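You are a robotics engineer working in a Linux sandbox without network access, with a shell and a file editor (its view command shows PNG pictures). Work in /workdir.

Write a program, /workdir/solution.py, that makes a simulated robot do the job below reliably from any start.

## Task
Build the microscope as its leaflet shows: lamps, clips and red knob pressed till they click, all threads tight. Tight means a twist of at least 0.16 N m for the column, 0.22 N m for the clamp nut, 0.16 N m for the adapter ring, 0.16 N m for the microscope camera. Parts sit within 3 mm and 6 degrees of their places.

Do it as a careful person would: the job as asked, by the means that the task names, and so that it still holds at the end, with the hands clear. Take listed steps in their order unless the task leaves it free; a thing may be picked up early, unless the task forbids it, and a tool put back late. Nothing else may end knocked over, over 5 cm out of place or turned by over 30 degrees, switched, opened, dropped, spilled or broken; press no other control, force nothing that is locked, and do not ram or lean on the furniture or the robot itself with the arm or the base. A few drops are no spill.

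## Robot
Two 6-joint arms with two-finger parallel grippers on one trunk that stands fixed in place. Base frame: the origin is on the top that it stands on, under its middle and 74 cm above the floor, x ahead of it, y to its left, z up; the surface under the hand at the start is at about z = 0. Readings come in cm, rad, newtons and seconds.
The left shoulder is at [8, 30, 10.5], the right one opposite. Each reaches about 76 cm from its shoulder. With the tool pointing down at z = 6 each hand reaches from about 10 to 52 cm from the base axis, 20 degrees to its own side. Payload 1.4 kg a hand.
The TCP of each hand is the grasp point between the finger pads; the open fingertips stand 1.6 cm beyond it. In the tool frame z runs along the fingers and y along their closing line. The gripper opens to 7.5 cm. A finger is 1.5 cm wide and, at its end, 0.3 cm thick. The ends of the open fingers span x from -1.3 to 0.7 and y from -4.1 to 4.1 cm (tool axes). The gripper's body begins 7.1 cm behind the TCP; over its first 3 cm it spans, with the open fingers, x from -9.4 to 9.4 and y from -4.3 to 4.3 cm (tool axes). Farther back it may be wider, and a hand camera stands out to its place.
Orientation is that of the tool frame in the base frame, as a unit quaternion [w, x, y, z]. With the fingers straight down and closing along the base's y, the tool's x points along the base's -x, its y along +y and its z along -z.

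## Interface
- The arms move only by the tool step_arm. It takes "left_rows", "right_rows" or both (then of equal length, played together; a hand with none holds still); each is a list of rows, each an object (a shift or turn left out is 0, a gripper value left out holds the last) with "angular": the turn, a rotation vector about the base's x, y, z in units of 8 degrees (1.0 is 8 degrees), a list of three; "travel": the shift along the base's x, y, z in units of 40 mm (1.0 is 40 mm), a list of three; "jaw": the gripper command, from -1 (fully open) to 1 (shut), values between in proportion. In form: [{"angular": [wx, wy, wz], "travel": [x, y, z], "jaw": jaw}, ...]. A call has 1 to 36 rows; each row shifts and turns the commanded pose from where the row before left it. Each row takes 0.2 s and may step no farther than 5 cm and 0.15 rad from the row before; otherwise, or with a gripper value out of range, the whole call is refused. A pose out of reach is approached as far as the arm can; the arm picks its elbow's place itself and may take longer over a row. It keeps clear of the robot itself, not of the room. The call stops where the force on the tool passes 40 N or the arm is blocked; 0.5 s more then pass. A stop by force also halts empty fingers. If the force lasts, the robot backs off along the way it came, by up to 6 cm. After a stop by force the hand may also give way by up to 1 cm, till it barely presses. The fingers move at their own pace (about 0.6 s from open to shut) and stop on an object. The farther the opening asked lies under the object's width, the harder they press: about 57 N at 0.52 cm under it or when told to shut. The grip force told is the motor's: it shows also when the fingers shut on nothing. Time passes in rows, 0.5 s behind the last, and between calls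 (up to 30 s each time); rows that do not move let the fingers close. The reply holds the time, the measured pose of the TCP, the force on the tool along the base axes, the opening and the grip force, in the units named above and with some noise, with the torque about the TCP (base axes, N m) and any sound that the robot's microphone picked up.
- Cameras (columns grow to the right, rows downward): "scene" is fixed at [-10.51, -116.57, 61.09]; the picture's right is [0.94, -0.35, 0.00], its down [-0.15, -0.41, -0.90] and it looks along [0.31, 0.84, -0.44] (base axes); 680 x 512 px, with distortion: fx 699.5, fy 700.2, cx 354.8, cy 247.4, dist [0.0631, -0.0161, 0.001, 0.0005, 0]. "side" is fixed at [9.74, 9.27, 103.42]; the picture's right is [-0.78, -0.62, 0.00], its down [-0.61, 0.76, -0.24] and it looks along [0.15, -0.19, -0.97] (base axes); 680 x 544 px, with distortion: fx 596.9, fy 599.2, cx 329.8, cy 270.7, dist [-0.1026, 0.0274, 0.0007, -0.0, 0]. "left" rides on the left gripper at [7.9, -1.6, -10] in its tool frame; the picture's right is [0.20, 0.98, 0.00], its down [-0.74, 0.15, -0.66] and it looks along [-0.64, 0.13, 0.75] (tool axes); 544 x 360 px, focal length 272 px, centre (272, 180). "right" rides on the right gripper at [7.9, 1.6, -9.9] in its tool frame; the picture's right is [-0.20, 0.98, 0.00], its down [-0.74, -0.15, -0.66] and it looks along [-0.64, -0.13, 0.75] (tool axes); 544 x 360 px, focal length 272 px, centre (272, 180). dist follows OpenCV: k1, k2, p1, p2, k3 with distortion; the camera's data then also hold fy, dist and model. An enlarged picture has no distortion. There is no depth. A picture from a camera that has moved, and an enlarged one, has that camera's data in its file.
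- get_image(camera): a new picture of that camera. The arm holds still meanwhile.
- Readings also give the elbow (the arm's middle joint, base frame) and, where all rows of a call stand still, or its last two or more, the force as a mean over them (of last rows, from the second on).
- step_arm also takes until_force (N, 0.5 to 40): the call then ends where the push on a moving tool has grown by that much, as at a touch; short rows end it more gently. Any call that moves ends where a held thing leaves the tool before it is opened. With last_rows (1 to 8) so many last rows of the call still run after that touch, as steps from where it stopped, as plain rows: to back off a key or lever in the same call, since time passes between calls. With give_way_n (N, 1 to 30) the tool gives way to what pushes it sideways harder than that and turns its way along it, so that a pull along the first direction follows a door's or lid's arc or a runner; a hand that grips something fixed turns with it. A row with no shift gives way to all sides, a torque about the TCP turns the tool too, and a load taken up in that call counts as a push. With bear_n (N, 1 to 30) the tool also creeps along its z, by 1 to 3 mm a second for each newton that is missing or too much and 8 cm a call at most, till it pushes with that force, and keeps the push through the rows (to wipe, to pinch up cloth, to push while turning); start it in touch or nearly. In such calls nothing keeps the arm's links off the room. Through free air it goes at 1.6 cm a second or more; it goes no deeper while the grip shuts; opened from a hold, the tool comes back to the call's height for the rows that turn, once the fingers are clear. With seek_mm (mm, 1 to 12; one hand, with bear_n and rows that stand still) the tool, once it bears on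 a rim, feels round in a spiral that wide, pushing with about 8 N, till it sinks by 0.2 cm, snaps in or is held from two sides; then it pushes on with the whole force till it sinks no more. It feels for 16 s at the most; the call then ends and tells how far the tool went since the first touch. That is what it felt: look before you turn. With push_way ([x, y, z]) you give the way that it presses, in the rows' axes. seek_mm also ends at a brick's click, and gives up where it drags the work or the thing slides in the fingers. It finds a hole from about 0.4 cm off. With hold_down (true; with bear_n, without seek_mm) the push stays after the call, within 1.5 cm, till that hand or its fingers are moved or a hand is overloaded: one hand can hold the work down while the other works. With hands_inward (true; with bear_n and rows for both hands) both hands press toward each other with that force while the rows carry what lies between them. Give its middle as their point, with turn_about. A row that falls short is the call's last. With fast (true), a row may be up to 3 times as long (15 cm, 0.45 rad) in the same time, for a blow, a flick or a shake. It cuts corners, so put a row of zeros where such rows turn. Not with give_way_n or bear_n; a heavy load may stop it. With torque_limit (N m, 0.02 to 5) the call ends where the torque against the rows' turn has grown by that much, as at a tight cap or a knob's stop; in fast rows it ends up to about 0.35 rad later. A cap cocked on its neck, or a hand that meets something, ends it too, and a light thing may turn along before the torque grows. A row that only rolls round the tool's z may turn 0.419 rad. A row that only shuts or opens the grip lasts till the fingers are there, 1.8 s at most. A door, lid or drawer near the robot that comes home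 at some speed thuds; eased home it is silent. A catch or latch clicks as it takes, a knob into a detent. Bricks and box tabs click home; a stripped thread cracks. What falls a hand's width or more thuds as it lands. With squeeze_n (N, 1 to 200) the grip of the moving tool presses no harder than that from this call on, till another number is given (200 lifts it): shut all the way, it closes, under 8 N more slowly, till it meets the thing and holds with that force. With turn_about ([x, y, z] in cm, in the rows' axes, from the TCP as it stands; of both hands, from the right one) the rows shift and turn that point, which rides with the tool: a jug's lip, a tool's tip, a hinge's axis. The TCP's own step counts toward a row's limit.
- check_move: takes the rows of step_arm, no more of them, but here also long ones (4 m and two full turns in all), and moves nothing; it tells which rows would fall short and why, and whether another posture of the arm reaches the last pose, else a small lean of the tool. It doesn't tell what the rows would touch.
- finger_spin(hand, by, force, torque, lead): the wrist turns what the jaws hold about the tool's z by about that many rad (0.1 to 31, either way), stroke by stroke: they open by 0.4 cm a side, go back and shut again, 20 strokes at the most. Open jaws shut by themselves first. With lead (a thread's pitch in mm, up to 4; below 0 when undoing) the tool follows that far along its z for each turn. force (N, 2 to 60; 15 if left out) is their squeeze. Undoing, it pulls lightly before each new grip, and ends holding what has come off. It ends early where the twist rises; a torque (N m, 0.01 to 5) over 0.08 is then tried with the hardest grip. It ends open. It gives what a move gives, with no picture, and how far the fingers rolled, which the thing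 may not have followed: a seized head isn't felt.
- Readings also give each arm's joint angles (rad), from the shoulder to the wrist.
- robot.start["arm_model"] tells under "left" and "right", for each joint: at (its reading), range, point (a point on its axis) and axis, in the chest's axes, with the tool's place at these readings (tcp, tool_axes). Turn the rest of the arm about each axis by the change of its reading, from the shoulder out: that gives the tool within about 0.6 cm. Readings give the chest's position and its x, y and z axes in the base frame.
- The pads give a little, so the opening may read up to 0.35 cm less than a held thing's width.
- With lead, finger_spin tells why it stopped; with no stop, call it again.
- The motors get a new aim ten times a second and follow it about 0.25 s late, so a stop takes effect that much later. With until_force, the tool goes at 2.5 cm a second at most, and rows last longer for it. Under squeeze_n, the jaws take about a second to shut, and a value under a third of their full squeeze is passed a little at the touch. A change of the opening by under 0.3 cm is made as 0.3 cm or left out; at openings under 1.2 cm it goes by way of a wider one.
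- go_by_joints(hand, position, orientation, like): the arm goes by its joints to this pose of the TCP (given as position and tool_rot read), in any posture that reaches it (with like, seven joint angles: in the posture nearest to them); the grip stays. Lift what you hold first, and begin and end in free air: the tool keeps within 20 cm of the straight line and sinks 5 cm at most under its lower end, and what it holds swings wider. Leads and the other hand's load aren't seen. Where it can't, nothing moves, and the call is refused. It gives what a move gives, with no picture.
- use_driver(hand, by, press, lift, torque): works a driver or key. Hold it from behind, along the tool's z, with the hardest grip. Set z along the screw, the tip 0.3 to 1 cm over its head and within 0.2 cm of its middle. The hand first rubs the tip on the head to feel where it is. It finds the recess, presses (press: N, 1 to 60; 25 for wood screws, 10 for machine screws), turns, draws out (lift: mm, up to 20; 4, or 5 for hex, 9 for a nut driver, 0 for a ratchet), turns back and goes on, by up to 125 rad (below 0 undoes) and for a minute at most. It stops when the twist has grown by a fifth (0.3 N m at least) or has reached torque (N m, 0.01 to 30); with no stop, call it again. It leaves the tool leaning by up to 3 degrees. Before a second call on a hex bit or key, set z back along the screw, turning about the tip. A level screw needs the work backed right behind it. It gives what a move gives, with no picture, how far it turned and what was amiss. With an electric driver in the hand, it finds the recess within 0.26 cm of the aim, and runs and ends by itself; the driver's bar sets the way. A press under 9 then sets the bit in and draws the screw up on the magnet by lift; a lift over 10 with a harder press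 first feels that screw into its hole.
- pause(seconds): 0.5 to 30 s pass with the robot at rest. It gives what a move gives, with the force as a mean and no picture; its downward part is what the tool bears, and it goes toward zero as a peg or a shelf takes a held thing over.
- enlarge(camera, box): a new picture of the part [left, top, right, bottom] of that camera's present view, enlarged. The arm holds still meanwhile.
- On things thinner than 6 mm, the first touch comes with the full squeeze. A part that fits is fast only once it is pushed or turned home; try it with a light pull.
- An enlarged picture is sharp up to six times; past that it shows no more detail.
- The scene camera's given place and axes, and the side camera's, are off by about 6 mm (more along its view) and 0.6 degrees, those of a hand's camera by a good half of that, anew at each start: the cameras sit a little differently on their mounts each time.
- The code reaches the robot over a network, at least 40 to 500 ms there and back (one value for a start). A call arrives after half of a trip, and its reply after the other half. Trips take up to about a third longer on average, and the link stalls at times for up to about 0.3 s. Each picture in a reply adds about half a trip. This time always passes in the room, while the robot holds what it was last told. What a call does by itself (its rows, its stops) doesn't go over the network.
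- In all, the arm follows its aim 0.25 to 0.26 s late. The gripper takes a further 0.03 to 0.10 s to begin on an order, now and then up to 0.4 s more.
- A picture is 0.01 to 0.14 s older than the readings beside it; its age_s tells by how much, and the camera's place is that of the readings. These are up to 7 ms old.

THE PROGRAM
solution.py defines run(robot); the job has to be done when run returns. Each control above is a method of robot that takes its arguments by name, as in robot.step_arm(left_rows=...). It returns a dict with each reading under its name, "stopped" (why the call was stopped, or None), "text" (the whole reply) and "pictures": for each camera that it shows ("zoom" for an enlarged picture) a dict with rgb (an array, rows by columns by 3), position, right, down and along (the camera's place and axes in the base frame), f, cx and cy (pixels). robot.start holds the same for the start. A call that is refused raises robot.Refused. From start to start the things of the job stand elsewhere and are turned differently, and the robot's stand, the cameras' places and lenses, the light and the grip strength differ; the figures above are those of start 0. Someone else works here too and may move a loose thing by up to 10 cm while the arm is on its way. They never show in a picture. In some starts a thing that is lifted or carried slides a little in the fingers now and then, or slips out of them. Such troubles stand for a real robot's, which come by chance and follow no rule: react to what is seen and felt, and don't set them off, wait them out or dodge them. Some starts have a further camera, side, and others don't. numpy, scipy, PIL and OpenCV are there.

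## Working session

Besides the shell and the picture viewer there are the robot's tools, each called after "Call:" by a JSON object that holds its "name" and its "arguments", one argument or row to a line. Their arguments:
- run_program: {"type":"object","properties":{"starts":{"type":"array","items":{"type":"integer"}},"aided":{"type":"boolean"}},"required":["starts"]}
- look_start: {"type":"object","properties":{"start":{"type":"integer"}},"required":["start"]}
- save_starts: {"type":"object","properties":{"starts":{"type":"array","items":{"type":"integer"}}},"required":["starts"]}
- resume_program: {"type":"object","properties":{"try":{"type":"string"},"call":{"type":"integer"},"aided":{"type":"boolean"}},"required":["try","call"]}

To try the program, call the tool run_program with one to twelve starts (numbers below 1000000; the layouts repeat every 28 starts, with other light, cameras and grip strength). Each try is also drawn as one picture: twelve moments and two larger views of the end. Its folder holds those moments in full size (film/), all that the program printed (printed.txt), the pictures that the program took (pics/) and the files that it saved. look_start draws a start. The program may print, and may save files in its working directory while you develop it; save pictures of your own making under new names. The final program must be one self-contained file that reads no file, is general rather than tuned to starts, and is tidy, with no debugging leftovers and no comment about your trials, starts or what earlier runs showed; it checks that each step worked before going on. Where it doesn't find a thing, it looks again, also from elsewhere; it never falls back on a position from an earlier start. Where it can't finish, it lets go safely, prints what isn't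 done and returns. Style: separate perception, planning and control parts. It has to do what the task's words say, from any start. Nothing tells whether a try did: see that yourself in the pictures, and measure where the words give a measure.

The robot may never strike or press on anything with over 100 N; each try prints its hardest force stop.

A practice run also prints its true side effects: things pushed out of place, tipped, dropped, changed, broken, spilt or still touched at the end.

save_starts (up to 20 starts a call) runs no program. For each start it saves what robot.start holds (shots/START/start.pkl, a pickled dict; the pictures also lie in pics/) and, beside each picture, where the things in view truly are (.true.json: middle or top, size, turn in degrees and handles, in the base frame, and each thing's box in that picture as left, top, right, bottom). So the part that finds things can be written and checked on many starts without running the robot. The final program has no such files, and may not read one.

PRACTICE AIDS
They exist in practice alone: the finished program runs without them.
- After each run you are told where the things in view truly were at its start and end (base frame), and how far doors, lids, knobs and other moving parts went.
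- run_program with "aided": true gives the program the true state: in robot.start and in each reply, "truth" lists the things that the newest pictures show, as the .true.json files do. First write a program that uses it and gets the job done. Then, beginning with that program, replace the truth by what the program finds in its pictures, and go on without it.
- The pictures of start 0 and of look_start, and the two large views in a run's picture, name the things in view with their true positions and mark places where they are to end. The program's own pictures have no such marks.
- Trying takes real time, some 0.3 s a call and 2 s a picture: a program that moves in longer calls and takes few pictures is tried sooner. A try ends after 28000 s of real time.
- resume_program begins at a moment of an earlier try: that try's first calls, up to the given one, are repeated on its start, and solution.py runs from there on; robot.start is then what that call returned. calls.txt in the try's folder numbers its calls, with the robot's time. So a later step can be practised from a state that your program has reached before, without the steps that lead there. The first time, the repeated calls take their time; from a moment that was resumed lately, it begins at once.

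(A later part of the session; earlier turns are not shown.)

```bash
cd /workdir && cat src/f_find.py src/g_plan.py
```

```text
from e_belief import *

# =====================================================================================
# Perception, part 3: searching a picture for a thing whose place is not known.
# =====================================================================================

PICTURE, FOCAL = np.array([544, 360]), 272.4
WORK_AREA = ((9.0, 53.0), (-58.0, 37.0))


class Paint:
    """Spots on a shape and round it, with the colour that the shape has there."""

    def __init__(self, view, shape, place, around=(), most=14):
        eye, middle = view.camera[:3, 3], apply(place, shape.middle)
        corners = view.project(apply(place, shape.skin(1.0)))
        low, high = corners.min(0), corners.max(0)
        step = np.sqrt(np.prod(high - low)) / 36
        grid = np.stack(np.meshgrid(*[np.arange(a - 6 * step, b + 6 * step, step) for a, b in zip(low, high)]), -1)
        rays = view.rays(grid.reshape(-1, 2))
        length, which, colour = cast([(shape, place), *around], eye, rays)
        tone = np.log(colour + 25).astype(np.float32)
        picture, own, near = tone.reshape(*grid.shape[:2], 3), (which == 0).reshape(grid.shape[:2]), np.ones((3, 3), np.uint8)
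        even = (cv2.dilate(picture, near) - cv2.erode(picture, near)).max(2) < 0.3
        inner = np.flatnonzero(cv2.erode(np.uint8(own), near) & even)
        apart = cv2.distanceTransform(np.uint8(~own), cv2.DIST_L2, 3).ravel()
        outer = np.flatnonzero((apart > 2.5) & (apart < 4.5) & (which < 0))
        hue = np.round((tone[inner, 0] - tone[inner, 2]) / 0.8) + 5 * (colour[inner].max(1) < 90)
        groups = sorted([inner[hue == h] for h in np.unique(hue)], key=len, reverse=True)
        groups = [g for g in groups if len(g) > 0.03 * len(inner)]
        random = np.random.default_rng(0)
        groups = [random.permutation(g)[:most if i == 0 else most // 3] for i, g in enumerate(groups)]
        groups.append(random.permutation(outer)[:most // 2])
        spots = np.concatenate(groups)
        depth = np.where(which[spots] == 0, length[spots], np.linalg.norm(middle - eye))
        self.points = apply(inv(place), eye + depth[:, None] * rays[spots])
        self.group = np.repeat(np.arange(len(groups)), [len(g) for g in groups])
        self.tone, self.around = tone[spots], self.group == len(groups) - 1
        self.tone[self.around] = np.median(tone[groups[0]], axis=0)

    def agreement(self, view, pixels, free):
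        """How well, from 0 to 1, the picture has these colours at the pixels (..., spot, 2) that are free."""
        miss = view.sample(pixels) - self.tone
        light = miss.mean(-1)
        hue = ((miss - light[..., None]) ** 2).sum(-1) / (0.17 + 0.3 * self.tone.std(1)) ** 2
        like = np.exp(-0.5 * (hue + (np.maximum(np.abs(light + 0.05) - 0.3, 0) / 0.2) ** 2))
        shares = [((like * free)[..., self.group == g].sum(-1) + 0.25) / (free[..., self.group == g].sum(-1) + 0.5)
                  for g in range(self.group.max() + 1)]
        merit = shares[0] * (1 - 0.5 * shares[-1])
        for share in shares[1:-1] if self.around.any() else ():
            merit = merit * (0.5 + 0.5 * share)
        return merit


def free_map(view, things):
    """A coarse picture that is 1 where no thing is in the way."""
    grid = np.stack(np.meshgrid(*[np.arange(2, n, 4) for n in view.size]), -1)
    free = cast(things, view.camera[:3, 3], view.rays(grid.reshape(-1, 2)))[1] < 0
    return cv2.erode(np.uint8(free.reshape(grid.shape[:2])), np.ones((2, 2)))


def is_free(view, free, pixels):
    cells = np.clip((pixels + 0.5) * free.shape[::-1] / view.size, 0, np.subtract(free.shape[::-1], 1)).astype(int)
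    return view.inside(pixels, 1) & (free[cells[..., 1], cells[..., 0]] > 0)


def scan(view, shape, rests, area, free, most=3):
    """The likeliest places of a shape in a view; rests are the poses that it may have over a point of the table."""
    eye = view.camera[:3, 3]
    size = np.ptp(apply(rests[0], shape.skin(1.0)), axis=0)
    step = max(0.05 * size[:2].max(), 0.18)
    spots = np.stack(np.meshgrid(*[np.arange(*span, step) for span in area], [0.0]), -1).reshape(-1, 3)
    lifted = spots + EZ * apply(rests[0], shape.middle)[2]
    spots = spots[is_free(view, free, view.project(lifted)) & (unit(eye - lifted)[:, 2] > 0.35)]
    if not len(spots):
        return []
    rests = [shifted(rest, -apply(rest, shape.middle) * (1, 1, 0)) for rest in rests]
    small = view.reduced(int(np.clip(0.9 * step / view.pixel_size(np.median(spots, axis=0)), 1, 6)))
    tiles = np.unique(np.round(unit(eye - spots)[:, :2] / np.clip(2.6 / size[2], 0.3, 3)), axis=0, return_inverse=True)[1].ravel()
    hopes = []
    for tile in range(tiles.max() + 1):
        some = spots[tiles == tile]
        for index, rest in enumerate(rests):
            if index % 6 == 0:
                paint = Paint(view, shape, shifted(rests[min(index + 3, len(rests) - 1)], some.mean(0)))
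            pixels = small.project(apply(rest, paint.points) + some[:, None])
            shown = is_free(small, free, pixels)
            merit = paint.agreement(small, pixels, shown) * np.minimum(shown.mean(1) / 0.7, 1) ** 2
            hopes += [(merit[i], index, some[i]) for i in np.argsort(-merit)[:600] if merit[i] > 0.15]
    bunches = {}
    for merit, index, spot in sorted(hopes, key=lambda hope: -hope[0])[:4000]:
        bunches.setdefault((index // 6, *np.round(spot[:2] / 7)), []).append((merit, shifted(rests[index], spot)))
    peaks = []
    for bunch in [bunch[:200] for bunch in bunches.values()][:14]:
        outline = Outline(small, shape, bunch[0][1], most=80)
        if len(outline.points) >= 12:
            pixels = small.project(np.array([apply(place, outline.points) for _, place in bunch]))
            merits = outline.response(pixels).mean(1) * np.sqrt([merit for merit, _ in bunch])
            peaks.append((merits.max(), bunch[merits.argmax()][1]))
    best = []
    for merit, place in sorted(peaks, key=lambda peak: -peak[0]):
        if all(gap(place, other)[0] > 1.0 or gap(place, other)[1] > 0.4 for _, other in best):
            best.append((merit, place))
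    return [place for merit, place in best[:most] if merit > 0.6 * best[0][0]]


def in_plane(place, shift, yaw, height=0.02, tilt=0.15):
    """Covariance of a thing that stands on something level."""
    turn = carry(pose(turn=place[:3, :3].T))
    return turn @ spread((shift, shift, height), (tilt, tilt, yaw)) @ turn.T


def likeness(fit, shape, around=()):
    """How much, from 0 to 1, a fit looks like the thing itself."""
    if fit.count < 20:
        return 0.0
    view, paint = fit.view, Paint(fit.view, shape, fit.place, [*around, *fit.view.hidden_by], 45)
    pixels = view.project(apply(fit.place, paint.points))
    skin = apply(fit.place, shape.skin(1.0))
    skin = skin[thinned(len(skin), 150)]
    shown = view.inside(view.project(skin)).mean() * share_seen(view.camera[:3, 3], skin, [*around, *view.hidden_by])
    return (fit.share * np.sqrt(paint.agreement(view, pixels, view.inside(pixels)))
            * min(1, shown / (0.6 if shape.reach > 10 else 0.8)))


class Eyes:
    """Takes pictures with the hands' cameras and keeps the belief in step with them."""

    def __init__(self, robot, belief):
        self.robot, self.belief, self.hints = robot, belief, {}

    def view(self, picture, hand):
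        belief = self.belief
        return View(picture, hand, belief.place(hand + " eye"), self.in_the_way(hand))

    def in_the_way(self, hand):
        """What a hand's camera sees of the robot."""
        belief = self.belief
        own_arm = link_things(hand, belief.errors[hand].true_joints())[:2]
        return [*belief.hand_things(hand), *own_arm, *belief.arm_things(OTHER[hand]), (MAST, np.eye(4))]

    def picture(self, hand):
        return self.view(self.robot.get_image(camera=hand)["pictures"][hand], hand)

    def close_up(self, hand, points, margin=1.0):
        """An enlarged picture round some points."""
        local = apply(inv(self.belief.place(hand + " eye")), points)
        pixels = PICTURE / 2 + FOCAL * local[:, :2] / np.maximum(local[:, 2:], 1)
        size = np.ptp(pixels, axis=0) + 2 * margin * FOCAL / max(local[:, 2].min(), 5)
        size = PICTURE * np.clip((size / PICTURE).max(), 1 / 5, 1)
        if size[0] > 0.8 * PICTURE[0]:
            return self.picture(hand)
        corner = np.clip((pixels.min(0) + pixels.max(0) - size) / 2, 0, PICTURE - size)
        reply = self.robot.enlarge(camera=hand, box=[int(a) for a in (*corner, *(corner + size))])
        return self.view(reply["pictures"]["zoom"], hand)

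    def fit(self, view, name, shape=None, **options):
        belief, eye = self.belief, view.hand + " eye"
        view.camera = belief.place(eye)
        view.hidden_by = self.in_the_way(view.hand)
        if name.endswith("fingers"):
            view.hidden_by = view.hidden_by[1:]
        return Fit(view, shape or shape_of(name), belief.place(name), belief.doubt(name, eye),
                   belief.things([name]), **options)

    def accept(self, name, fit):
        view = fit.view
        self.belief.fuse(name, view.hand + " eye", inv(view.camera) @ fit.place, fit.information, fit.pull)

    def measure(self, view, name, least=0.62):
        """Fit a known thing in a view and take the result in if it is sound."""
        fit = self.fit(view, name)
        fit.sound = fit.count >= 25 and fit.share >= least and fit.surprise < 5.5
        if fit.sound:
            self.accept(name, fit)
        return fit

    def measure_fingers(self, view):
        name, opening = view.hand + " fingers", self.belief.opening[view.hand]
        fit = self.fit(view, name, fingers_shape(round(opening, 2)), rim_only=True)
        if fit.share > 0.75 and fit.surprise < 5.5:
            self.accept(name, fit)

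    def measure_all(self, view):
        """Fit the known things that a view shows fairly large, the surest first."""
        belief = self.belief
        shown = [name for name in belief.names()
                 if view.inside(view.project(apply(belief.place(name), shape_of(name).middle)), -20)
                 and shape_of(name).reach > 12 * view.pixel_size(belief.place(name)[:3, 3])]
        return {name: self.measure(view, name, 0.7) for name in sorted(shown, key=lambda n: -shape_of(n).reach)}

    def search(self, view, name, poses, sure=0.62):
        """Look for a thing all over the table in a view; an unsure sighting is kept as a hint."""
        belief, eye = self.belief, view.hand + " eye"
        shape, others, trials = belief.with_fittings(name), belief.things(), []
        view.camera = belief.place(eye)
        free = free_map(view, view.hidden_by + others)
        for place in [place for rests in poses for place in scan(view, shape, rests, WORK_AREA, free)]:
            if not any(other.distance(at, apply(place, shape.skin(1.0)), 0) < -0.35 for other, at in others):
                belief.put(name, place, in_plane(place, 0.1 * shape.reach + 0.2, 4))
                fit = Fit(view, shape, place, belief.doubt(name, eye), others)
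                trials.append((likeness(fit, shape, others), fit, place))
                belief.forget(name)
        merit, fit, place = max(trials, key=lambda trial: trial[0], default=(0, None, None))
        if merit > max(0.3, self.hints.get(name, (0,))[0]):
            self.hints[name] = merit, apply(fit.place, shape.middle)
        if merit < sure:
            return False
        place = turned(place, EZ * rotvec(fit.place @ inv(place))[2], place[:3, 3])
        place[:2, 3] = fit.place[:2, 3]
        belief.put(name, place, in_plane(place, 5, 8))
        self.accept(name, fit)
        self.hints.pop(name, None)
        return True
from f_find import *

# =====================================================================================
# Planning, part 1: clearance, paths and viewpoints.  Joints and poses are the true ones.
# =====================================================================================

JOINT_LEVER = np.array([42.0, 42.0, 34.0, 22.0, 18.0, 10.0])
JOINT_MARGIN = 0.05


class Trouble(Exception):
    """A step that did not come off."""


class NoWay(Trouble):
    """A move that can't be planned."""


@lru_cache(1)
def keep_out():
    """Points that fence off the robot's mast, the leaflets at the back and the bench to the left."""
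    up, along = np.mgrid[0:30:0.9, -34:60:0.9].reshape(2, -1)
    leaflets = np.c_[np.where(along < 34, 51.0, 47.0) + 0.6 * up, along, up][(along < 15) | (along > 34)]
    others = Shape(box((13, 60), (37, 62), (0, 3.5), BLACK), box((50.5, 60), (14, 37), (0, 5), BLACK), *MAST.solids)
    return np.vstack([leaflets, others.skin(0.9)])


class Body:
    """Balls that stand for a hand and what it holds, bunched for a quick first test."""

    def __init__(self, points, radii):
        self.points, self.radii = points, np.broadcast_to(radii, len(points))
        self.bunch = np.unique(np.floor(points / 4), axis=0, return_inverse=True)[1].ravel()
        members = [self.bunch == i for i in range(self.bunch.max() + 1)]
        self.middles = np.array([points[m].mean(0) for m in members])
        self.reaches = np.array([(np.linalg.norm(points[m] - middle, axis=1) + self.radii[m]).max()
                                 for m, middle in zip(members, self.middles)])

    def holding(self, shape, place):
        skin = apply(place, shape.skin(0.5))
        return Body(np.vstack([self.points, skin]), np.r_[self.radii, np.full(len(skin), 0.05)])


@lru_cache(64)
def hand_body(hand, opening):
    fingers = fingers_shape(opening)
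    tips, roots = fingers.skin(0.4), fingers.skin(0.9)
    groups = [(tips[tips[:, 2] > -1.0], 0.03), (roots[roots[:, 2] <= -1.0], 0.15),
              (palm_shape(opening).skin(1.3), 0.3), (camera_shape(hand).skin(1.0), 0.2)]
    return Body(np.vstack([p for p, _ in groups]), np.concatenate([np.full(len(p), r) for p, r in groups]))


def segment_distance(points, a, b):
    s = np.clip((points - a) @ (b - a) / ((b - a) @ (b - a)), 0, 1)
    return np.linalg.norm(points - a - s[:, None] * (b - a), axis=1)


class Room:
    """All that one arm has to keep clear of."""

    def __init__(self, belief, hand, leave_out=(), extra=(), other_arm=True, swept=(), apart=1.5, floor=0.0):
        self.belief, self.hand, self.floor = belief, hand, floor
        things = belief.things([*leave_out, *belief.held(hand)])
        points = [keep_out(), *[apply(place, shape.skin(0.3 if shape.reach < 11 else 0.4)) for shape, place in things],
                  *[apply(place, shape.skin(0.9)) for shape, place in extra]]
        self.trees = [(cKDTree(np.vstack(points), balanced_tree=False, compact_nodes=False), 0.0)]
        if other_arm:
            points = [apply(place, shape.skin(1.3)) for shape, place in [*belief.arm_things(OTHER[hand]), *swept]]
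            self.trees.append((cKDTree(np.vstack(points), balanced_tree=False, compact_nodes=False), apart))

    def body(self, opening=None):
        """The hand as it is now, with what it holds."""
        belief = self.belief
        body = hand_body(self.hand, round(belief.opening[self.hand] if opening is None else opening, 1))
        for name in belief.held(self.hand):
            body = body.holding(shape_of(name), inv(belief.place(self.hand)) @ belief.place(name))
        return body

    def reach(self, tool, margin=JOINT_MARGIN):
        """Joints for a tool pose, or None where the arm doesn't get there with some joint travel to spare."""
        q = joints_for(self.hand, tool)
        if joint_room(q) < 0 or joint_room(self.belief.errors[self.hand].read_joints(q)) < margin:
            return None
        return q

    def clearance(self, q, body, limit=3.0):
        tool, joints = skeleton(self.hand, q)
        middles, points = apply(tool, body.middles), apply(tool, body.points)
        own = np.minimum(segment_distance(middles, joints[0], joints[1]) - 4.6,
                         segment_distance(middles, joints[1], joints[2]) - 3.8) - 0.6 * body.reaches
        links = np.vstack([np.linspace(joints[1], joints[2], 8)[2:], np.linspace(joints[2], joints[3], 9)[1:],
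                           np.linspace(joints[4], joints[5], 3)])
        lens = apply(tool, camera_stalk(self.hand)[1:])
        least = min(limit, own.min(), segment_distance(lens, joints[2], joints[3])[0] - 4.6,
                    (points[:, 2] - body.radii).min() - self.floor, links[:, 2].min() - LINK_RADIUS)
        for tree, apart in self.trees:
            def distances(spots, radii):
                return tree.query(spots, distance_upper_bound=max(least + apart, 0) + np.max(radii))[0] - radii - apart

            near = (distances(middles, body.reaches) < least)[body.bunch]
            least = min(least, distances(links, LINK_RADIUS).min())
            if near.any():
                least = min(least, distances(points[near], body.radii[near]).min())
        return least

    def hides(self, eye, spot):
        """Whether something stands between an eye and the surroundings of a spot."""
        return self.trees[0][0].query(np.linspace(eye, spot + 3 * unit(eye - spot), 12), distance_upper_bound=1)[0].min() < 0.9

    def sweep(self, a, b, body):
        """How far any point of the hand goes, about, between two postures."""
        corners = body.middles[thinned(len(body.middles), 12)]
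        tracks = np.array([apply(chain(self.hand, q)[0], corners) for q in np.linspace(a, b, 3)])
        return np.linalg.norm(np.diff(tracks, axis=0), axis=2).sum(0).max() * 1.1 + 1e-3

    def path(self, start, goal, body, rounds=3):
        """Postures from start to goal between which the arm can go straight by its joints."""
        for wanted, count in ((2.2, 120), (1.6, 250), (1.0, 500))[:rounds]:
            route = Route(self, body, start, goal, wanted).search(count)
            if route:
                return route
        raise NoWay(f"no free path for the {self.hand} arm")


class Route:
    """A search from both ends for a way that keeps a wanted clearance, less only where the ends force it to."""

    def __init__(self, room, body, start, goal, wanted):
        self.room, self.body, self.start, self.goal, self.wanted = room, body, start, goal, wanted
        self.ends = [(q, room.clearance(q, body) - 0.15) for q in (start, goal)]
        self.random = np.random.default_rng(0)

    def spare(self, q):
        need = min(self.wanted, *[clear + 0.08 * effort(q, end) for end, clear in self.ends])
        return self.room.clearance(q, self.body, self.wanted + 2.5) - need

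    def advance(self, a, b):
        """b if the arm gets there from a, or else a posture on the way there."""
        length, s, safe = self.room.sweep(a, b, self.body), 0.0, 0.0
        while s < 1:
            spare = self.spare(a + s * (b - a))
            if spare < 0:
                return a + 0.7 * safe * (b - a)
            s, safe = s + (spare + 0.25 * self.wanted) / length, s
        return b

    def waypoints(self, count):
        """Postures to route through: the ends raised or drawn back, and random ones round the direct way."""
        tools = [chain(self.room.hand, q)[0] for q in (self.start, self.goal)]
        found = [self.room.reach(shifted(tool, far * (-tool[:3, 2] if back else EZ)))
                 for far in (2.5, 6) for back in (False, True) for tool in tools]
        for _ in range(count):
            s, wide = np.clip(self.random.uniform(-0.3, 1.3), 0, 1), self.random.uniform(0.1, 1.3)
            aside = wide * self.random.normal((0, -0.25, -0.1, -0.1, 0, 0), (0.2, 0.3, 0.3, 0.3, 0.25, 0.3))
            found.append(np.clip(self.start + s * (self.goal - self.start) + aside, JOINT_LOW + 0.12, JOINT_HIGH - 0.12))
        return (q for q in found if q is not None and knuckle_out(self.room.hand, q) > 7 and self.spare(q) > 0.2)

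    def search(self, count):
        if self.advance(self.start, self.goal) is self.goal:
            return [self.start, self.goal]
        trees = [[self.start]], [[self.goal]]
        for target in self.waypoints(count):
            branches = []
            for tree in trees:
                branch = min(tree, key=lambda way: effort(way[-1], target))
                branches.append(branch + [self.advance(branch[-1], target)])
                if effort(*branches[-1][-2:]) > 1:
                    tree.append(branches[-1])
            if all(branch[-1] is target for branch in branches):
                return self.shortened(branches[0] + branches[1][-2::-1])
        return None

    def shortened(self, way):
        for _ in range(12):
            i = 0
            while i < len(way) - 2:
                j = next(j for j in range(len(way) - 1, i, -1) if j == i + 1 or self.advance(way[i], way[j]) is way[j])
                way, i = way[:i + 1] + way[j:], i + 1
            if len(way) > 2:
                k = self.random.integers(1, len(way) - 1)
                nearer = way[k] + 0.3 * (way[k - 1] + self.random.uniform() * (way[k + 1] - way[k - 1]) - way[k])
                if self.advance(way[k - 1], nearer) is nearer and self.advance(nearer, way[k + 1]) is way[k + 1]:
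                    way = way[:k] + [nearer] + way[k + 1:]
        return way


def knuckle_out(hand, q):
    _, joints, axes = chain(hand, q)
    return (joints[4] - joints[0]) @ np.cross(axes[1], EZ)


def effort(a, b):
    return np.linalg.norm((a - b) * JOINT_LEVER)


def viewpoints(room, points, distance, dislike, things=()):
    """Unlike postures from which a hand's camera sees some points, the best first.

    dislike rates the directions from the points to the eye."""
    belief, hand, target = room.belief, room.hand, np.mean(points, axis=0)
    now, mount, body = belief.errors[hand].true_joints(), belief.local[hand + " eye"], room.body()
    options = []
    for heading in np.arange(0, 360, 15) * DEG:
        for lean in np.arange(-50, 71, 10) * DEG:
            turn = tool_turn(heading, lean)
            for column in (0, -0.55, 0.55):
                ray = unit((column, -0.3, 1))
                way = -turn @ mount[:3, :3] @ ray
                rating = dislike(way)
                for far in (0.85, 1, 1.2, 1.5, 1.9) if rating < 9 else ():
                    q = joints_for(hand, pose(target - turn @ apply(mount, ray * far * distance), turn))
                    if joint_room(q) > 0.12:
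                        options.append((rating + 2 * abs(far - 1) + abs(column) + effort(q, now) / 60, q))
    ready, given = [], []
    for cost, q in sorted(options, key=lambda option: option[0]) + [(np.inf, None)]:
        while ready and ready[0][0] <= cost:
            best = ready.pop(0)[1]
            if all(effort(best, old) > 22 for old in given):
                given.append(best)
                yield best
        if q is not None and knuckle_out(hand, q) > 8 and room.clearance(q, body) > 2.0:
            hidden = 1 - share_seen(apply(chain(hand, q)[0], mount[:3, 3]), np.array(points), things)
            ready = sorted(ready + [(cost + 4 * hidden, q)], key=lambda option: option[0])
```

```bash
cd /workdir && cat src/h_grasp.py
```

```text
from g_plan import *

# =====================================================================================
# Planning, part 2: where each part belongs, and how to hold it on its way there.
# =====================================================================================

PAD = np.array([(x, 0, z) for x in np.arange(-2.5, 0.6, 0.1) for z in np.arange(-0.8, 1.45, 0.1)
                if x > -0.57 - 0.86 * (1.44 - z)])
LEANS = np.arange(-84, 91, 7) * DEG


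class Grip:
    """Two opposite faces of a part: their distance, the heights they span, and the fingertips' height.

    Flat faces are met with the hand heading along them; round ones (along is None) from any side.
    A spare grip serves to move the part about or to steady it, but not to put it home.  All is told in a frame that
    is the part's own one turned by some angle about x."""

    leans, passing = LEANS, 0.5

    def __init__(self, width, span, tip, at=(0, 0), along=None, leeway=0, cost=0.0, spare=False, tipped=0):
        self.width, self.span, self.tip, self.at, self.cost, self.spare = width, span, tip, at, cost, spare
        self.frame = pose(turn=rot(EX * tipped * DEG))
        self.middle = apply(self.frame, (*at, tip + 0.5))
        self.opening, self.ajar = min(width + 1.3, OPEN), min(width + 0.9, OPEN)
        self.round_about = self.opening if along is None else OPEN
        self.headings = DEG * (np.arange(0, 360, 12) if along is None else
                               np.add.outer((along, along + 180), np.arange(-leeway, leeway + 1, 12)).ravel())

    def tool(self, heading, lean):
        """The tool's pose in the part's frame."""
        turn = tool_turn(heading, lean)
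        pad = PAD @ turn.T
        height = pad[:, 2] - pad[:, 2].min() + self.tip
        middle = pad[(height >= self.span[0]) & (height <= self.span[1])].mean(0)
        return self.frame @ pose((*(self.at - middle[:2]), self.tip - pad[:, 2].min()), turn)


class Pinch(Grip):
    """A spare grip from the side, in which only the fingertips get past the middle of a round part."""

    leans, passing = np.array([83, 88]) * DEG, 0.12

    def tool(self, heading, lean):
        turn = tool_turn(heading, lean)
        return pose(EZ * self.tip - turn @ (0.6, 0, 0.85), turn)


class Thread:
    """The twist (N m) that makes it tight, a squeeze (N) that slips well above that, and what turns along with it.

    sense is 1 where the part is turned clockwise, and -1 for the part under a thread."""

    def __init__(self, tight, squeeze, drags=None, sense=1):
        self.tight, self.squeeze, self.drags, self.sense = tight, squeeze, drags, sense


class Part:
    """joint tells how the part is joined to its host, and seat is its pose on that.

    Heights over the seat: depth is where it first meets the host, and rest where it stops before it is pressed or
    screwed; from slide it may go the rest of the way by itself.  The first lead of its way down is a loose fit.
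    lift is how far it has to rise out of its holder, and play how far its yaw may be off (None: any yaw will do).
    sag is how it tilts (degrees about x and y) as long as it isn't clamped."""

    def __init__(self, joint, host, seat, depth, grips, rest=0.0, slide=0.0, lead=0.0, lift=0.0, play=None, weight=0.0,
                 sag=(0, 0), thread=None):
        self.thread = thread
        self.joint, self.host, self.seat, self.depth, self.grips = joint, host, upright(*seat), depth, grips
        self.rest, self.slide, self.lead, self.lift, self.weight = rest, slide, lead, lift, weight
        self.any_yaw, self.play = play is None, np.inf if play is None else play * DEG
        self.sag = pose(EZ * 2.6 * np.hypot(*sag) * DEG, rot(np.r_[sag, 0] * DEG))


def on_stud(z, grips, joint="loose", **options):
    return Part(joint, "base", (*COLUMN_AT, z), 22.56 - z, grips, **options)


def on_shaft(z, grips, **options):
    return on_stud(z, grips, lead=1.7, **options)


def far_ring(width, height, tip):
    return Grip(width, (0, height), tip, (0, -ARM_LENGTH), cost=0.5, spare=True)


PARTS = {
    "knob": Part("click", "base", (*KNOB_AT, 2.28), 1.04, [Grip(2.22, (0, 1.55), 0.4)], rest=0.24),
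    "plate": Part("loose", "base", (*STAGE_AT, 2.0), 0.5, [Grip(5.98, (0, 0.56), -0.1), Grip(5.98, (0, 0.56), 0.25, cost=2)],
                  slide=0.5, lift=0.3),
    **{f"clip {i + 1}": Part("click", "base", (*at, 2.87), 0.7, [Grip(1.14, (0.2, 1.15), 0.42, along=90, leeway=48)],
                             rest=0.1, lift=0.7, play=3) for i, at in enumerate(CLIPS_AT)},
    **{f"lamp {i + 1}": Part("click", "base", (*at, 3.19), 1.0, [Grip(1.5, (0, 2.3), 0.95)], rest=0.2, lift=1.0, play=3)
       for i, at in enumerate(LAMPS_AT)},
    "column": Part("thread", "base", (*COLUMN_AT, 2.58), 1.47,
                   [Grip(2.0, (5, 18), z, cost=0.01 * z) for z in (7, 10, 13, 15.5)], rest=0.6, lift=2.0, weight=3.5,
                   thread=Thread(0.16, 50)),
    "collar": on_shaft(7.57, [Grip(3.56, (0, 1.18), 0.25)], slide=11),
    "lamp bracket": on_shaft(8.77, [Grip(3.4, (0, 1.96), 0.25), far_ring(6.6, 0.95, 0.25)], slide=10, play=0.8,
                             sag=(1.3, 0)),
    "spacer": on_shaft(10.77, [Grip(3.0, (0, 4.47), z) for z in (1.2, 2.6)], slide=8),
    "ring light": Part("loose", "lamp bracket", (0, -ARM_LENGTH, 0.28), 0.67, [Grip(5.6, (0, 2.19), 0.95)]),
    "focus arm": on_shaft(15.27, [Grip(3.6, (0, 3.96), z) for z in (0.8, 2.0)] + [far_ring(5.2, 2.96, 0.8)],
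                          slide=3, play=0.8, weight=2.0, sag=(1.2, 0)),
    "screen bracket": on_shaft(19.27, [Grip(3.4, (0, 1.56), 0.25)]
                               + [Grip(2.3, (0, 1.76), 0.25, (x, 0), 0, spare=True) for x in (7, 9.5, 12)]
                               + [Grip(1.76, (-1.15, 1.15), -1.1, (x, 0.88), 0, spare=True, tipped=90) for x in (11, 13.5)],
                               play=0.8, sag=(0, 6.5)),
    "washer": on_stud(20.87, [Grip(3.0, (0, 0.28), -0.3)], slide=0.9, lift=0.5, sag=(0, 6.5)),
    "nut": on_stud(21.17, [Grip(3.6, (0.8, 2.1), 0.5)], "thread", rest=0.75, thread=Thread(0.22, 33, "screen bracket")),
    "lens": Part("loose", "focus arm", (0, -ARM_LENGTH, -3.01), 5.97,
                 [Grip(3.42, (6.5, 8.89), 6.75), Pinch(4.4, (5.97, 6.48), 6.17, spare=True)], weight=2.0,
                 thread=Thread(0.16, 22, "camera", -1)),
    "adapter": Part("thread", "lens", (0, 0, 8.89), 0.57, [Grip(3.6, (0, 1.78), 0.25)], rest=0.25, thread=Thread(0.16, 20)),
    "camera": Part("thread", "adapter", (0, 0, 1.78), 0.57,
                   [Grip(4.64, (0.95, 4.18), z, along=a) for a in (0, 90) for z in (1.2, 2.0, 2.8)], rest=0.25,
                   thread=Thread(0.16, 25)),
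    "monitor": Part("loose", "screen bracket", (9.47, 0, 0.66), 1.1,
                    [Grip(1.4, (0, 7.15), z, (x, 0), 0, cost=0.05 * abs(x))
                     for x in (-4.3, -2, 2, 4.3) for z in (2.5, 3.5, 4.5, 5.4)], lift=1.5, play=3, weight=1.5),
}


def seat_of(belief, name, z=0.0, yaw=0.0):
    return belief.place(PARTS[name].host) @ PARTS[name].seat @ upright(0, 0, z, yaw)


def least_clearance(room, tools, body, limit=1.0):
    """The least clearance over some tool poses; -1 if one is out of reach."""
    postures = [room.reach(tool) for tool in tools]
    if any(q is None for q in postures):
        return -1.0
    least = limit
    for q in postures:
        least = min(least, room.clearance(q, body, limit))
        if least < 0:
            break
    return least


def way_out(room, tool, body, length=4.5):
    """The pose at the end of the freest straight way out from a tool pose, or None."""
    here, back = least_clearance(room, [tool], body), -tool[:3, 2]
    best, most = None, 0.0
    for far in (length, 0.6 * length, 1.6 * length):
        for way in (back, EZ, unit(back + EZ), unit(back * (1, 1, 0)), unit(back * (1, 1, 0.3))):
            tools = [shifted(tool, s * way) for s in np.linspace(0, far, 2 + int(far / 0.8))[1:]]
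            end = least_clearance(room, tools[-1:], body, 1.6) if way.any() else -1
            if end > most + 0.1 and least_clearance(room, tools, body) > min(here - 0.08, 0.35):
                best, most = tools[-1], end
        if most > 1.2:
            break
    return best if most > 0.5 else None


class Putting:
    """How a held part is brought home: its yaw on the seat, how far it slides by itself, and a cost."""

    def __init__(self, room, name, grip, hold, yaw):
        part, self.yaw, self.cost = PARTS[name], yaw, np.inf
        self.tool = seat_of(room.belief, name, 0, yaw) @ hold
        shut, ajar = (hand_body(room.hand, round(min(grip.width + more, OPEN), 1)) for more in (0, 0.9))
        clear = least_clearance(room, [shifted(self.tool, EZ * (part.depth + 1.0))], shut)
        heights = np.linspace(part.depth, 0, 2 + int(part.depth / 0.8)) if part.slide > 1 else (part.depth, part.slide)
        self.slide = np.inf
        for height in heights if clear > 0.15 else ():
            here = least_clearance(room, [shifted(self.tool, EZ * height)], ajar)
            if here < (0.5 if height > part.slide > 1 or self.slide <= part.slide else 0.03):
                break
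            self.slide, clear = height, min(clear, here)
        if self.slide <= part.slide:
            room_left = min(joint_room(room.reach(shifted(self.tool, EZ * z))) for z in (self.slide, part.depth + 1.0))
            self.cost = (tight_cost(clear) + 0.15 * self.slide + 4 * max(0, 0.2 - room_left)
                         + press_cost(room, part, self.tool))


def tight_cost(clearance):
    return 0.25 / (clearance + 0.1)


def press_cost(room, part, tool):
    """A press is firmest where it leaves the soft wrist unloaded."""
    q = room.reach(tool) if part.joint == "click" else None
    return 0.0 if q is None else 8 * np.linalg.norm(weight_torques(room.hand, q)[3:])


def puttings(room, name, grip, hold):
    """The ways to put a part home that is held so (the tool's pose in its frame), the best first."""
    yaws = [] if grip.spare else np.arange(0, 360, 12) * DEG if PARTS[name].any_yaw else [0.0]
    return sorted([p for p in (Putting(room, name, grip, hold, yaw) for yaw in yaws) if p.cost < np.inf],
                  key=lambda p: p.cost)


class Taking:
    """One way for a hand to hold a part."""

    def __init__(self, hand, grip, heading, lean):
        self.hand, self.grip, self.heading, self.lean = hand, grip, heading, lean
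        self.hold, self.body = grip.tool(heading, lean), hand_body(hand, round(grip.opening, 1))

    def cost_at(self, room, place, lift):
        """The cost of taking the part at a place and lifting it; infinite where that can't be done."""
        low, high = room.reach(place @ self.hold), room.reach(shifted(place @ self.hold, EZ * lift))
        clear = -1 if low is None or high is None else room.clearance(low, self.body, 0.6)
        if clear < 0.1:
            return np.inf
        return (tight_cost(clear) + self.grip.cost + 0.5 * abs(self.lean - 20 * DEG) + 4 * max(0, 0.2 - joint_room(high))
                + 0.1 * np.abs(low[4:] - (np.pi / 2, 0)).sum() + 0.07 * max(0, -SIDE[self.hand] * place[1, 3] - 12))


@lru_cache(4)
def all_takings(name):
    """The holds in which the open hand is clear of the part itself."""
    takings = [Taking(hand, grip, heading, lean)
               for hand in SIDE for grip in PARTS[name].grips for lean in grip.leans for heading in grip.headings]
    return [t for t in takings if shape_of(name).distance(inv(t.hold), t.body.points, 0.5) > 0.3]


def ranked(pairs):
    """The (cost, choice) pairs that are possible, the cheapest first."""
    return sorted([pair for pair in pairs if pair[0] < np.inf], key=lambda pair: pair[0])


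class Planner:
    """Chooses how to get one part from where it is to its seat; shunned are (hand, tool pose) pairs that have failed."""

    def __init__(self, belief, name, shunned=()):
        self.belief, self.name, self.part, self.onward, self.shunned = belief, name, PARTS[name], {}, shunned
        self.rooms = {hand: Room(belief, hand, other_arm=False) for hand in SIDE}
        self.without = {hand: Room(belief, hand, [name], other_arm=False) for hand in SIDE}

    def onward_cost(self, taking):
        key = taking.hand, taking.grip, taking.lean, self.part.any_yaw or taking.heading
        if key not in self.onward:
            ways = puttings(self.without[taking.hand], self.name, taking.grip, taking.hold)
            self.onward[key] = ways[0].cost if ways else np.inf
        return self.onward[key]

    def pickings(self, lift):
        place = self.belief.place(self.name)
        found = ranked((t.cost_at(self.rooms[t.hand], place, lift), t) for t in all_takings(self.name))
        return ranked((cost + self.drawback(t, place @ t.hold), t) for cost, t in found)

    def drawback(self, taking, tool):
        """The cost of taking a part unseen, or much as in an attempt that did not come off."""
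        eye = apply(tool, CAMERA_MOUNT[taking.hand][:3, 3] - 2 * EZ)
        return (2.0 * self.without[taking.hand].hides(eye, tool[:3, 3])
                + sum(2.5 * max(0, 1 - gap(tool, old)[1] / 0.8) for hand, old in self.shunned if hand == taking.hand))

    def direct(self):
        """Holds that serve from where the part lies all the way to its seat."""
        return ranked((cost + self.onward_cost(t), t) for cost, t in self.pickings(self.part.lift + 1.5))

    def first_holds(self, spots):
        """The holds to start with, those that need no change of hold first."""
        yield from self.direct()[:25]
        for cost, way in self.detours(self.pickings(self.part.lift + 1.5), spots)[:25]:
            yield cost, way.first

    def in_place(self):
        """Holds for setting right a part that is on its host already."""
        seat = seat_of(self.belief, self.name, 0, self.part.any_yaw * yaw_of(self.belief.local[self.name]))
        return ranked((cost + t.cost_at(self.without[t.hand], seat, 0) - 0.12 * np.hypot(*t.grip.at)
                       + press_cost(self.without[t.hand], self.part, seat @ t.hold), t) for cost, t in self.pickings(0))

    def finals(self, most, lowest=-np.inf):
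        """Some good holds for putting the part home, in which no point of the hand is below a height on the part."""
        takings = [t for t in all_takings(self.name) if apply(t.hold, t.body.points)[:, 2].min() > lowest]
        return some_of(ranked((self.onward_cost(t), t) for t in takings), most)

    def best_at(self, choices, place, lift):
        return ranked((cost + t.cost_at(self.without[t.hand], place, lift), t) for cost, t in choices)

    def partners(self, first, finals):
        return [(cost, t) for cost, t in finals if t.hand != first.hand and hands_apart(first, t) > 2.4]

    def by_table(self, firsts, seconds, spots):
        """Ways to set the part aside with one of the first holds, so that it can be taken with one of the second."""
        firsts, found = some_of(firsts, 40), []
        skin, tree = shape_of(self.name).skin(1.0), self.without["left"].trees[0][0]
        for spot in spots if seconds else ():
            for yaw in np.arange(0, 360, 30) * DEG:
                place = upright(*spot, 0, yaw)
                if tree.query(apply(place, skin), distance_upper_bound=4)[0].min() > 3:
                    down = self.best_at(firsts, place, 3)
                    up = self.best_at(seconds, place, 3) if down else []
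                    found += [(down[0][0] + up[0][0] + 2 / len(up), Detour(down[0][1], place))] if up else []
            if len(found) > 25:
                break
        return found

    def by_hand(self, firsts):
        """Ways to pass the part from one of the first holds to the other hand."""
        finals, found, random = self.finals(12), [], np.random.default_rng(0)
        partners = {first: self.partners(first, finals) for _, first in firsts}
        firsts = [(cost, first) for cost, first in firsts if partners[first]]
        for _ in range(2000 if firsts else 0):
            place = upright(*random.uniform((16, -32, 6, 0), (42, 26, 18, 2 * np.pi)))
            place = place @ pose(turn=rot(EY * random.uniform(-0.6, 0.6)))
            for cost, first in self.best_at([firsts[i] for i in random.permutation(len(firsts))[:6]], place, 1)[:1]:
                for more, final in self.best_at(partners[first], place, 1)[:1]:
                    postures = {t.hand: joints_for(t.hand, place @ t.hold) for t in (first, final)}
                    bodies = {t.hand: t.body.holding(shape_of(self.name), inv(t.hold)) for t in (first, final)}
                    if min(arms_apart(self.belief, postures),
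                           *[self.without[hand].clearance(postures[hand], bodies[hand]) for hand in SIDE]) > 2.0:
                        found.append((cost + more + 0.3 * tilt_of(place), Detour(first, place, final)))
            if len(found) > 25:
                break
        return found

    def detours(self, firsts, spots):
        """Ways to get from one of the first holds to a final one, if need be by table and then from hand to hand."""
        found = self.by_table(firsts, self.finals(90, 0.13), spots) + self.by_hand(firsts)
        if not found:
            finals = self.finals(6)
            givers = [(0.0, t) for t in all_takings(self.name) if abs(t.lean - 0.2) < 0.5 and self.partners(t, finals)]
            found = self.by_table(firsts, [givers[i] for i in thinned(len(givers), 90)], spots)
        return ranked(found)


class Detour:
    """A change of hold: the first hold brings the part to a place, on the table or within the taker's reach."""

    def __init__(self, first, place, taker=None):
        self.first, self.place, self.taker = first, place, taker


def some_of(choices, most):
    """A sample of the better choices."""
    return [choices[i] for i in thinned(min(len(choices), 5 * most), most)]


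def hands_apart(first, second):
    points = apply(inv(first.hold) @ second.hold, second.body.points)
    opening = round(first.grip.opening, 1)
    return min(shape.distance(np.eye(4), points, 5.0)
               for shape in (fingers_shape(opening), palm_shape(opening), camera_shape(first.hand)))


def arms_apart(belief, postures, openings=None):
    left, right = (belief.arm_things(hand, postures[hand], openings and openings[hand]) for hand in SIDE)
    points = np.vstack([apply(place, shape.skin(1.3)) for shape, place in left])
    return min(shape.distance(place, points, 5.0) for shape, place in right)


class Turning:
    """The longest stroke that a hand can make round a seated part: its first heading and its length."""

    def __init__(self, room, name, grip, lean):
        self.belief, self.name, self.hand, self.grip, self.lean = room.belief, name, room.hand, grip, lean
        self.body, self.sense = hand_body(room.hand, round(grip.round_about, 1)), PARTS[name].thread.sense
        self.first, angles = 0.0, np.arange(0, 360, 6) * DEG
        free = [room.reach(tool, 0.1) is not None and room.reach(shifted(tool, EZ), 0.07) is not None
                and least_clearance(room, [tool], self.body) > grip.passing for tool in map(self.tool, angles)]
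        start, count = longest_run(free * 2)
        self.length = min(count - 1, 24) * 6 * DEG
        self.first = self.heading((start + (count - 1) / 2) * 6 * DEG - self.length / 2)

    @property
    def cost(self):
        return self.grip.cost + 0.5 * abs(self.lean - 30 * DEG) - self.length

    @property
    def is_useful(self):
        """A square part can be gripped afresh only a quarter turn back."""
        return self.length > (29 if is_round(self.name) else 95) * DEG

    def heading(self, angle):
        return self.first - self.sense * angle

    def tool(self, angle, height=0.0):
        """The tool's pose at an angle along the stroke."""
        return seat_of(self.belief, self.name, height) @ self.grip.tool(self.heading(angle), self.lean)

    def arc(self, start, end, height=0.0):
        return [self.tool(angle, height) for angle in np.linspace(start, end, 2 + int(abs(end - start) / (7.9 * DEG)))]

    def beside(self, helper, opening):
        """The longest part of the stroke that keeps clear of the other arm in a posture."""
        angles, part, other = np.arange(0, self.length + 0.01, 12 * DEG), copy(self), OTHER[self.hand]
        free = [arms_apart(self.belief, {self.hand: joints_for(self.hand, self.tool(angle)), other: helper},
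                           {self.hand: self.grip.round_about, other: opening}) > 2.4 for angle in angles]
        if not all(free):
            start, count = longest_run(free)
            part.first, part.length = self.heading(angles[start]), (count - 1) * 12 * DEG
        return part


def longest_run(flags):
    """Where the longest run of true flags begins, and its length."""
    runs = [[*flags, False].index(False, i) - i for i in range(len(flags))]
    return int(np.argmax(runs)), max(runs)


def turnings(belief, name):
    """The ways to turn a part on its thread, the best first."""
    found = []
    for hand in SIDE:
        room = Room(belief, hand, [name], other_arm=False)
        for grip in {grip.tip: grip for grip in PARTS[name].grips if grip.spare == (name == "lens")}.values():
            for lean in grip.leans[grip.leans > 0]:
                skin = hand_body(hand, round(grip.round_about, 1)).points
                if all(shape_of(name).distance(upright(0, 0, 0, yaw), apply(grip.tool(0, lean), skin), 1.0) > 0.3
                       for yaw in (0, np.pi / 4)):
                    found.append(Turning(room, name, grip, lean))
    return sorted([turning for turning in found if turning.is_useful], key=lambda turning: turning.cost)


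def steadied_turnings(belief, name):
    """Ways to turn a part, each with a hold of the other hand on what would turn along."""
    held, found = PARTS[name].thread.drags, []
    spare = any(grip.spare for grip in PARTS[held].grips)
    holds, ways = Planner(belief, held).in_place(), turnings(belief, name)
    for hand in SIDE:
        for cost, taking in some_of([(cost, t) for cost, t in holds if t.hand != hand and t.grip.spare == spare], 50):
            helper = joints_for(taking.hand, belief.place(held) @ taking.hold)
            parts = [way.beside(helper, taking.grip.width) for way in [way for way in ways if way.hand == hand][:3]]
            found += [(part.cost + 0.3 * cost, (part, taking)) for part in parts if part.is_useful]
    return ranked(found)
```

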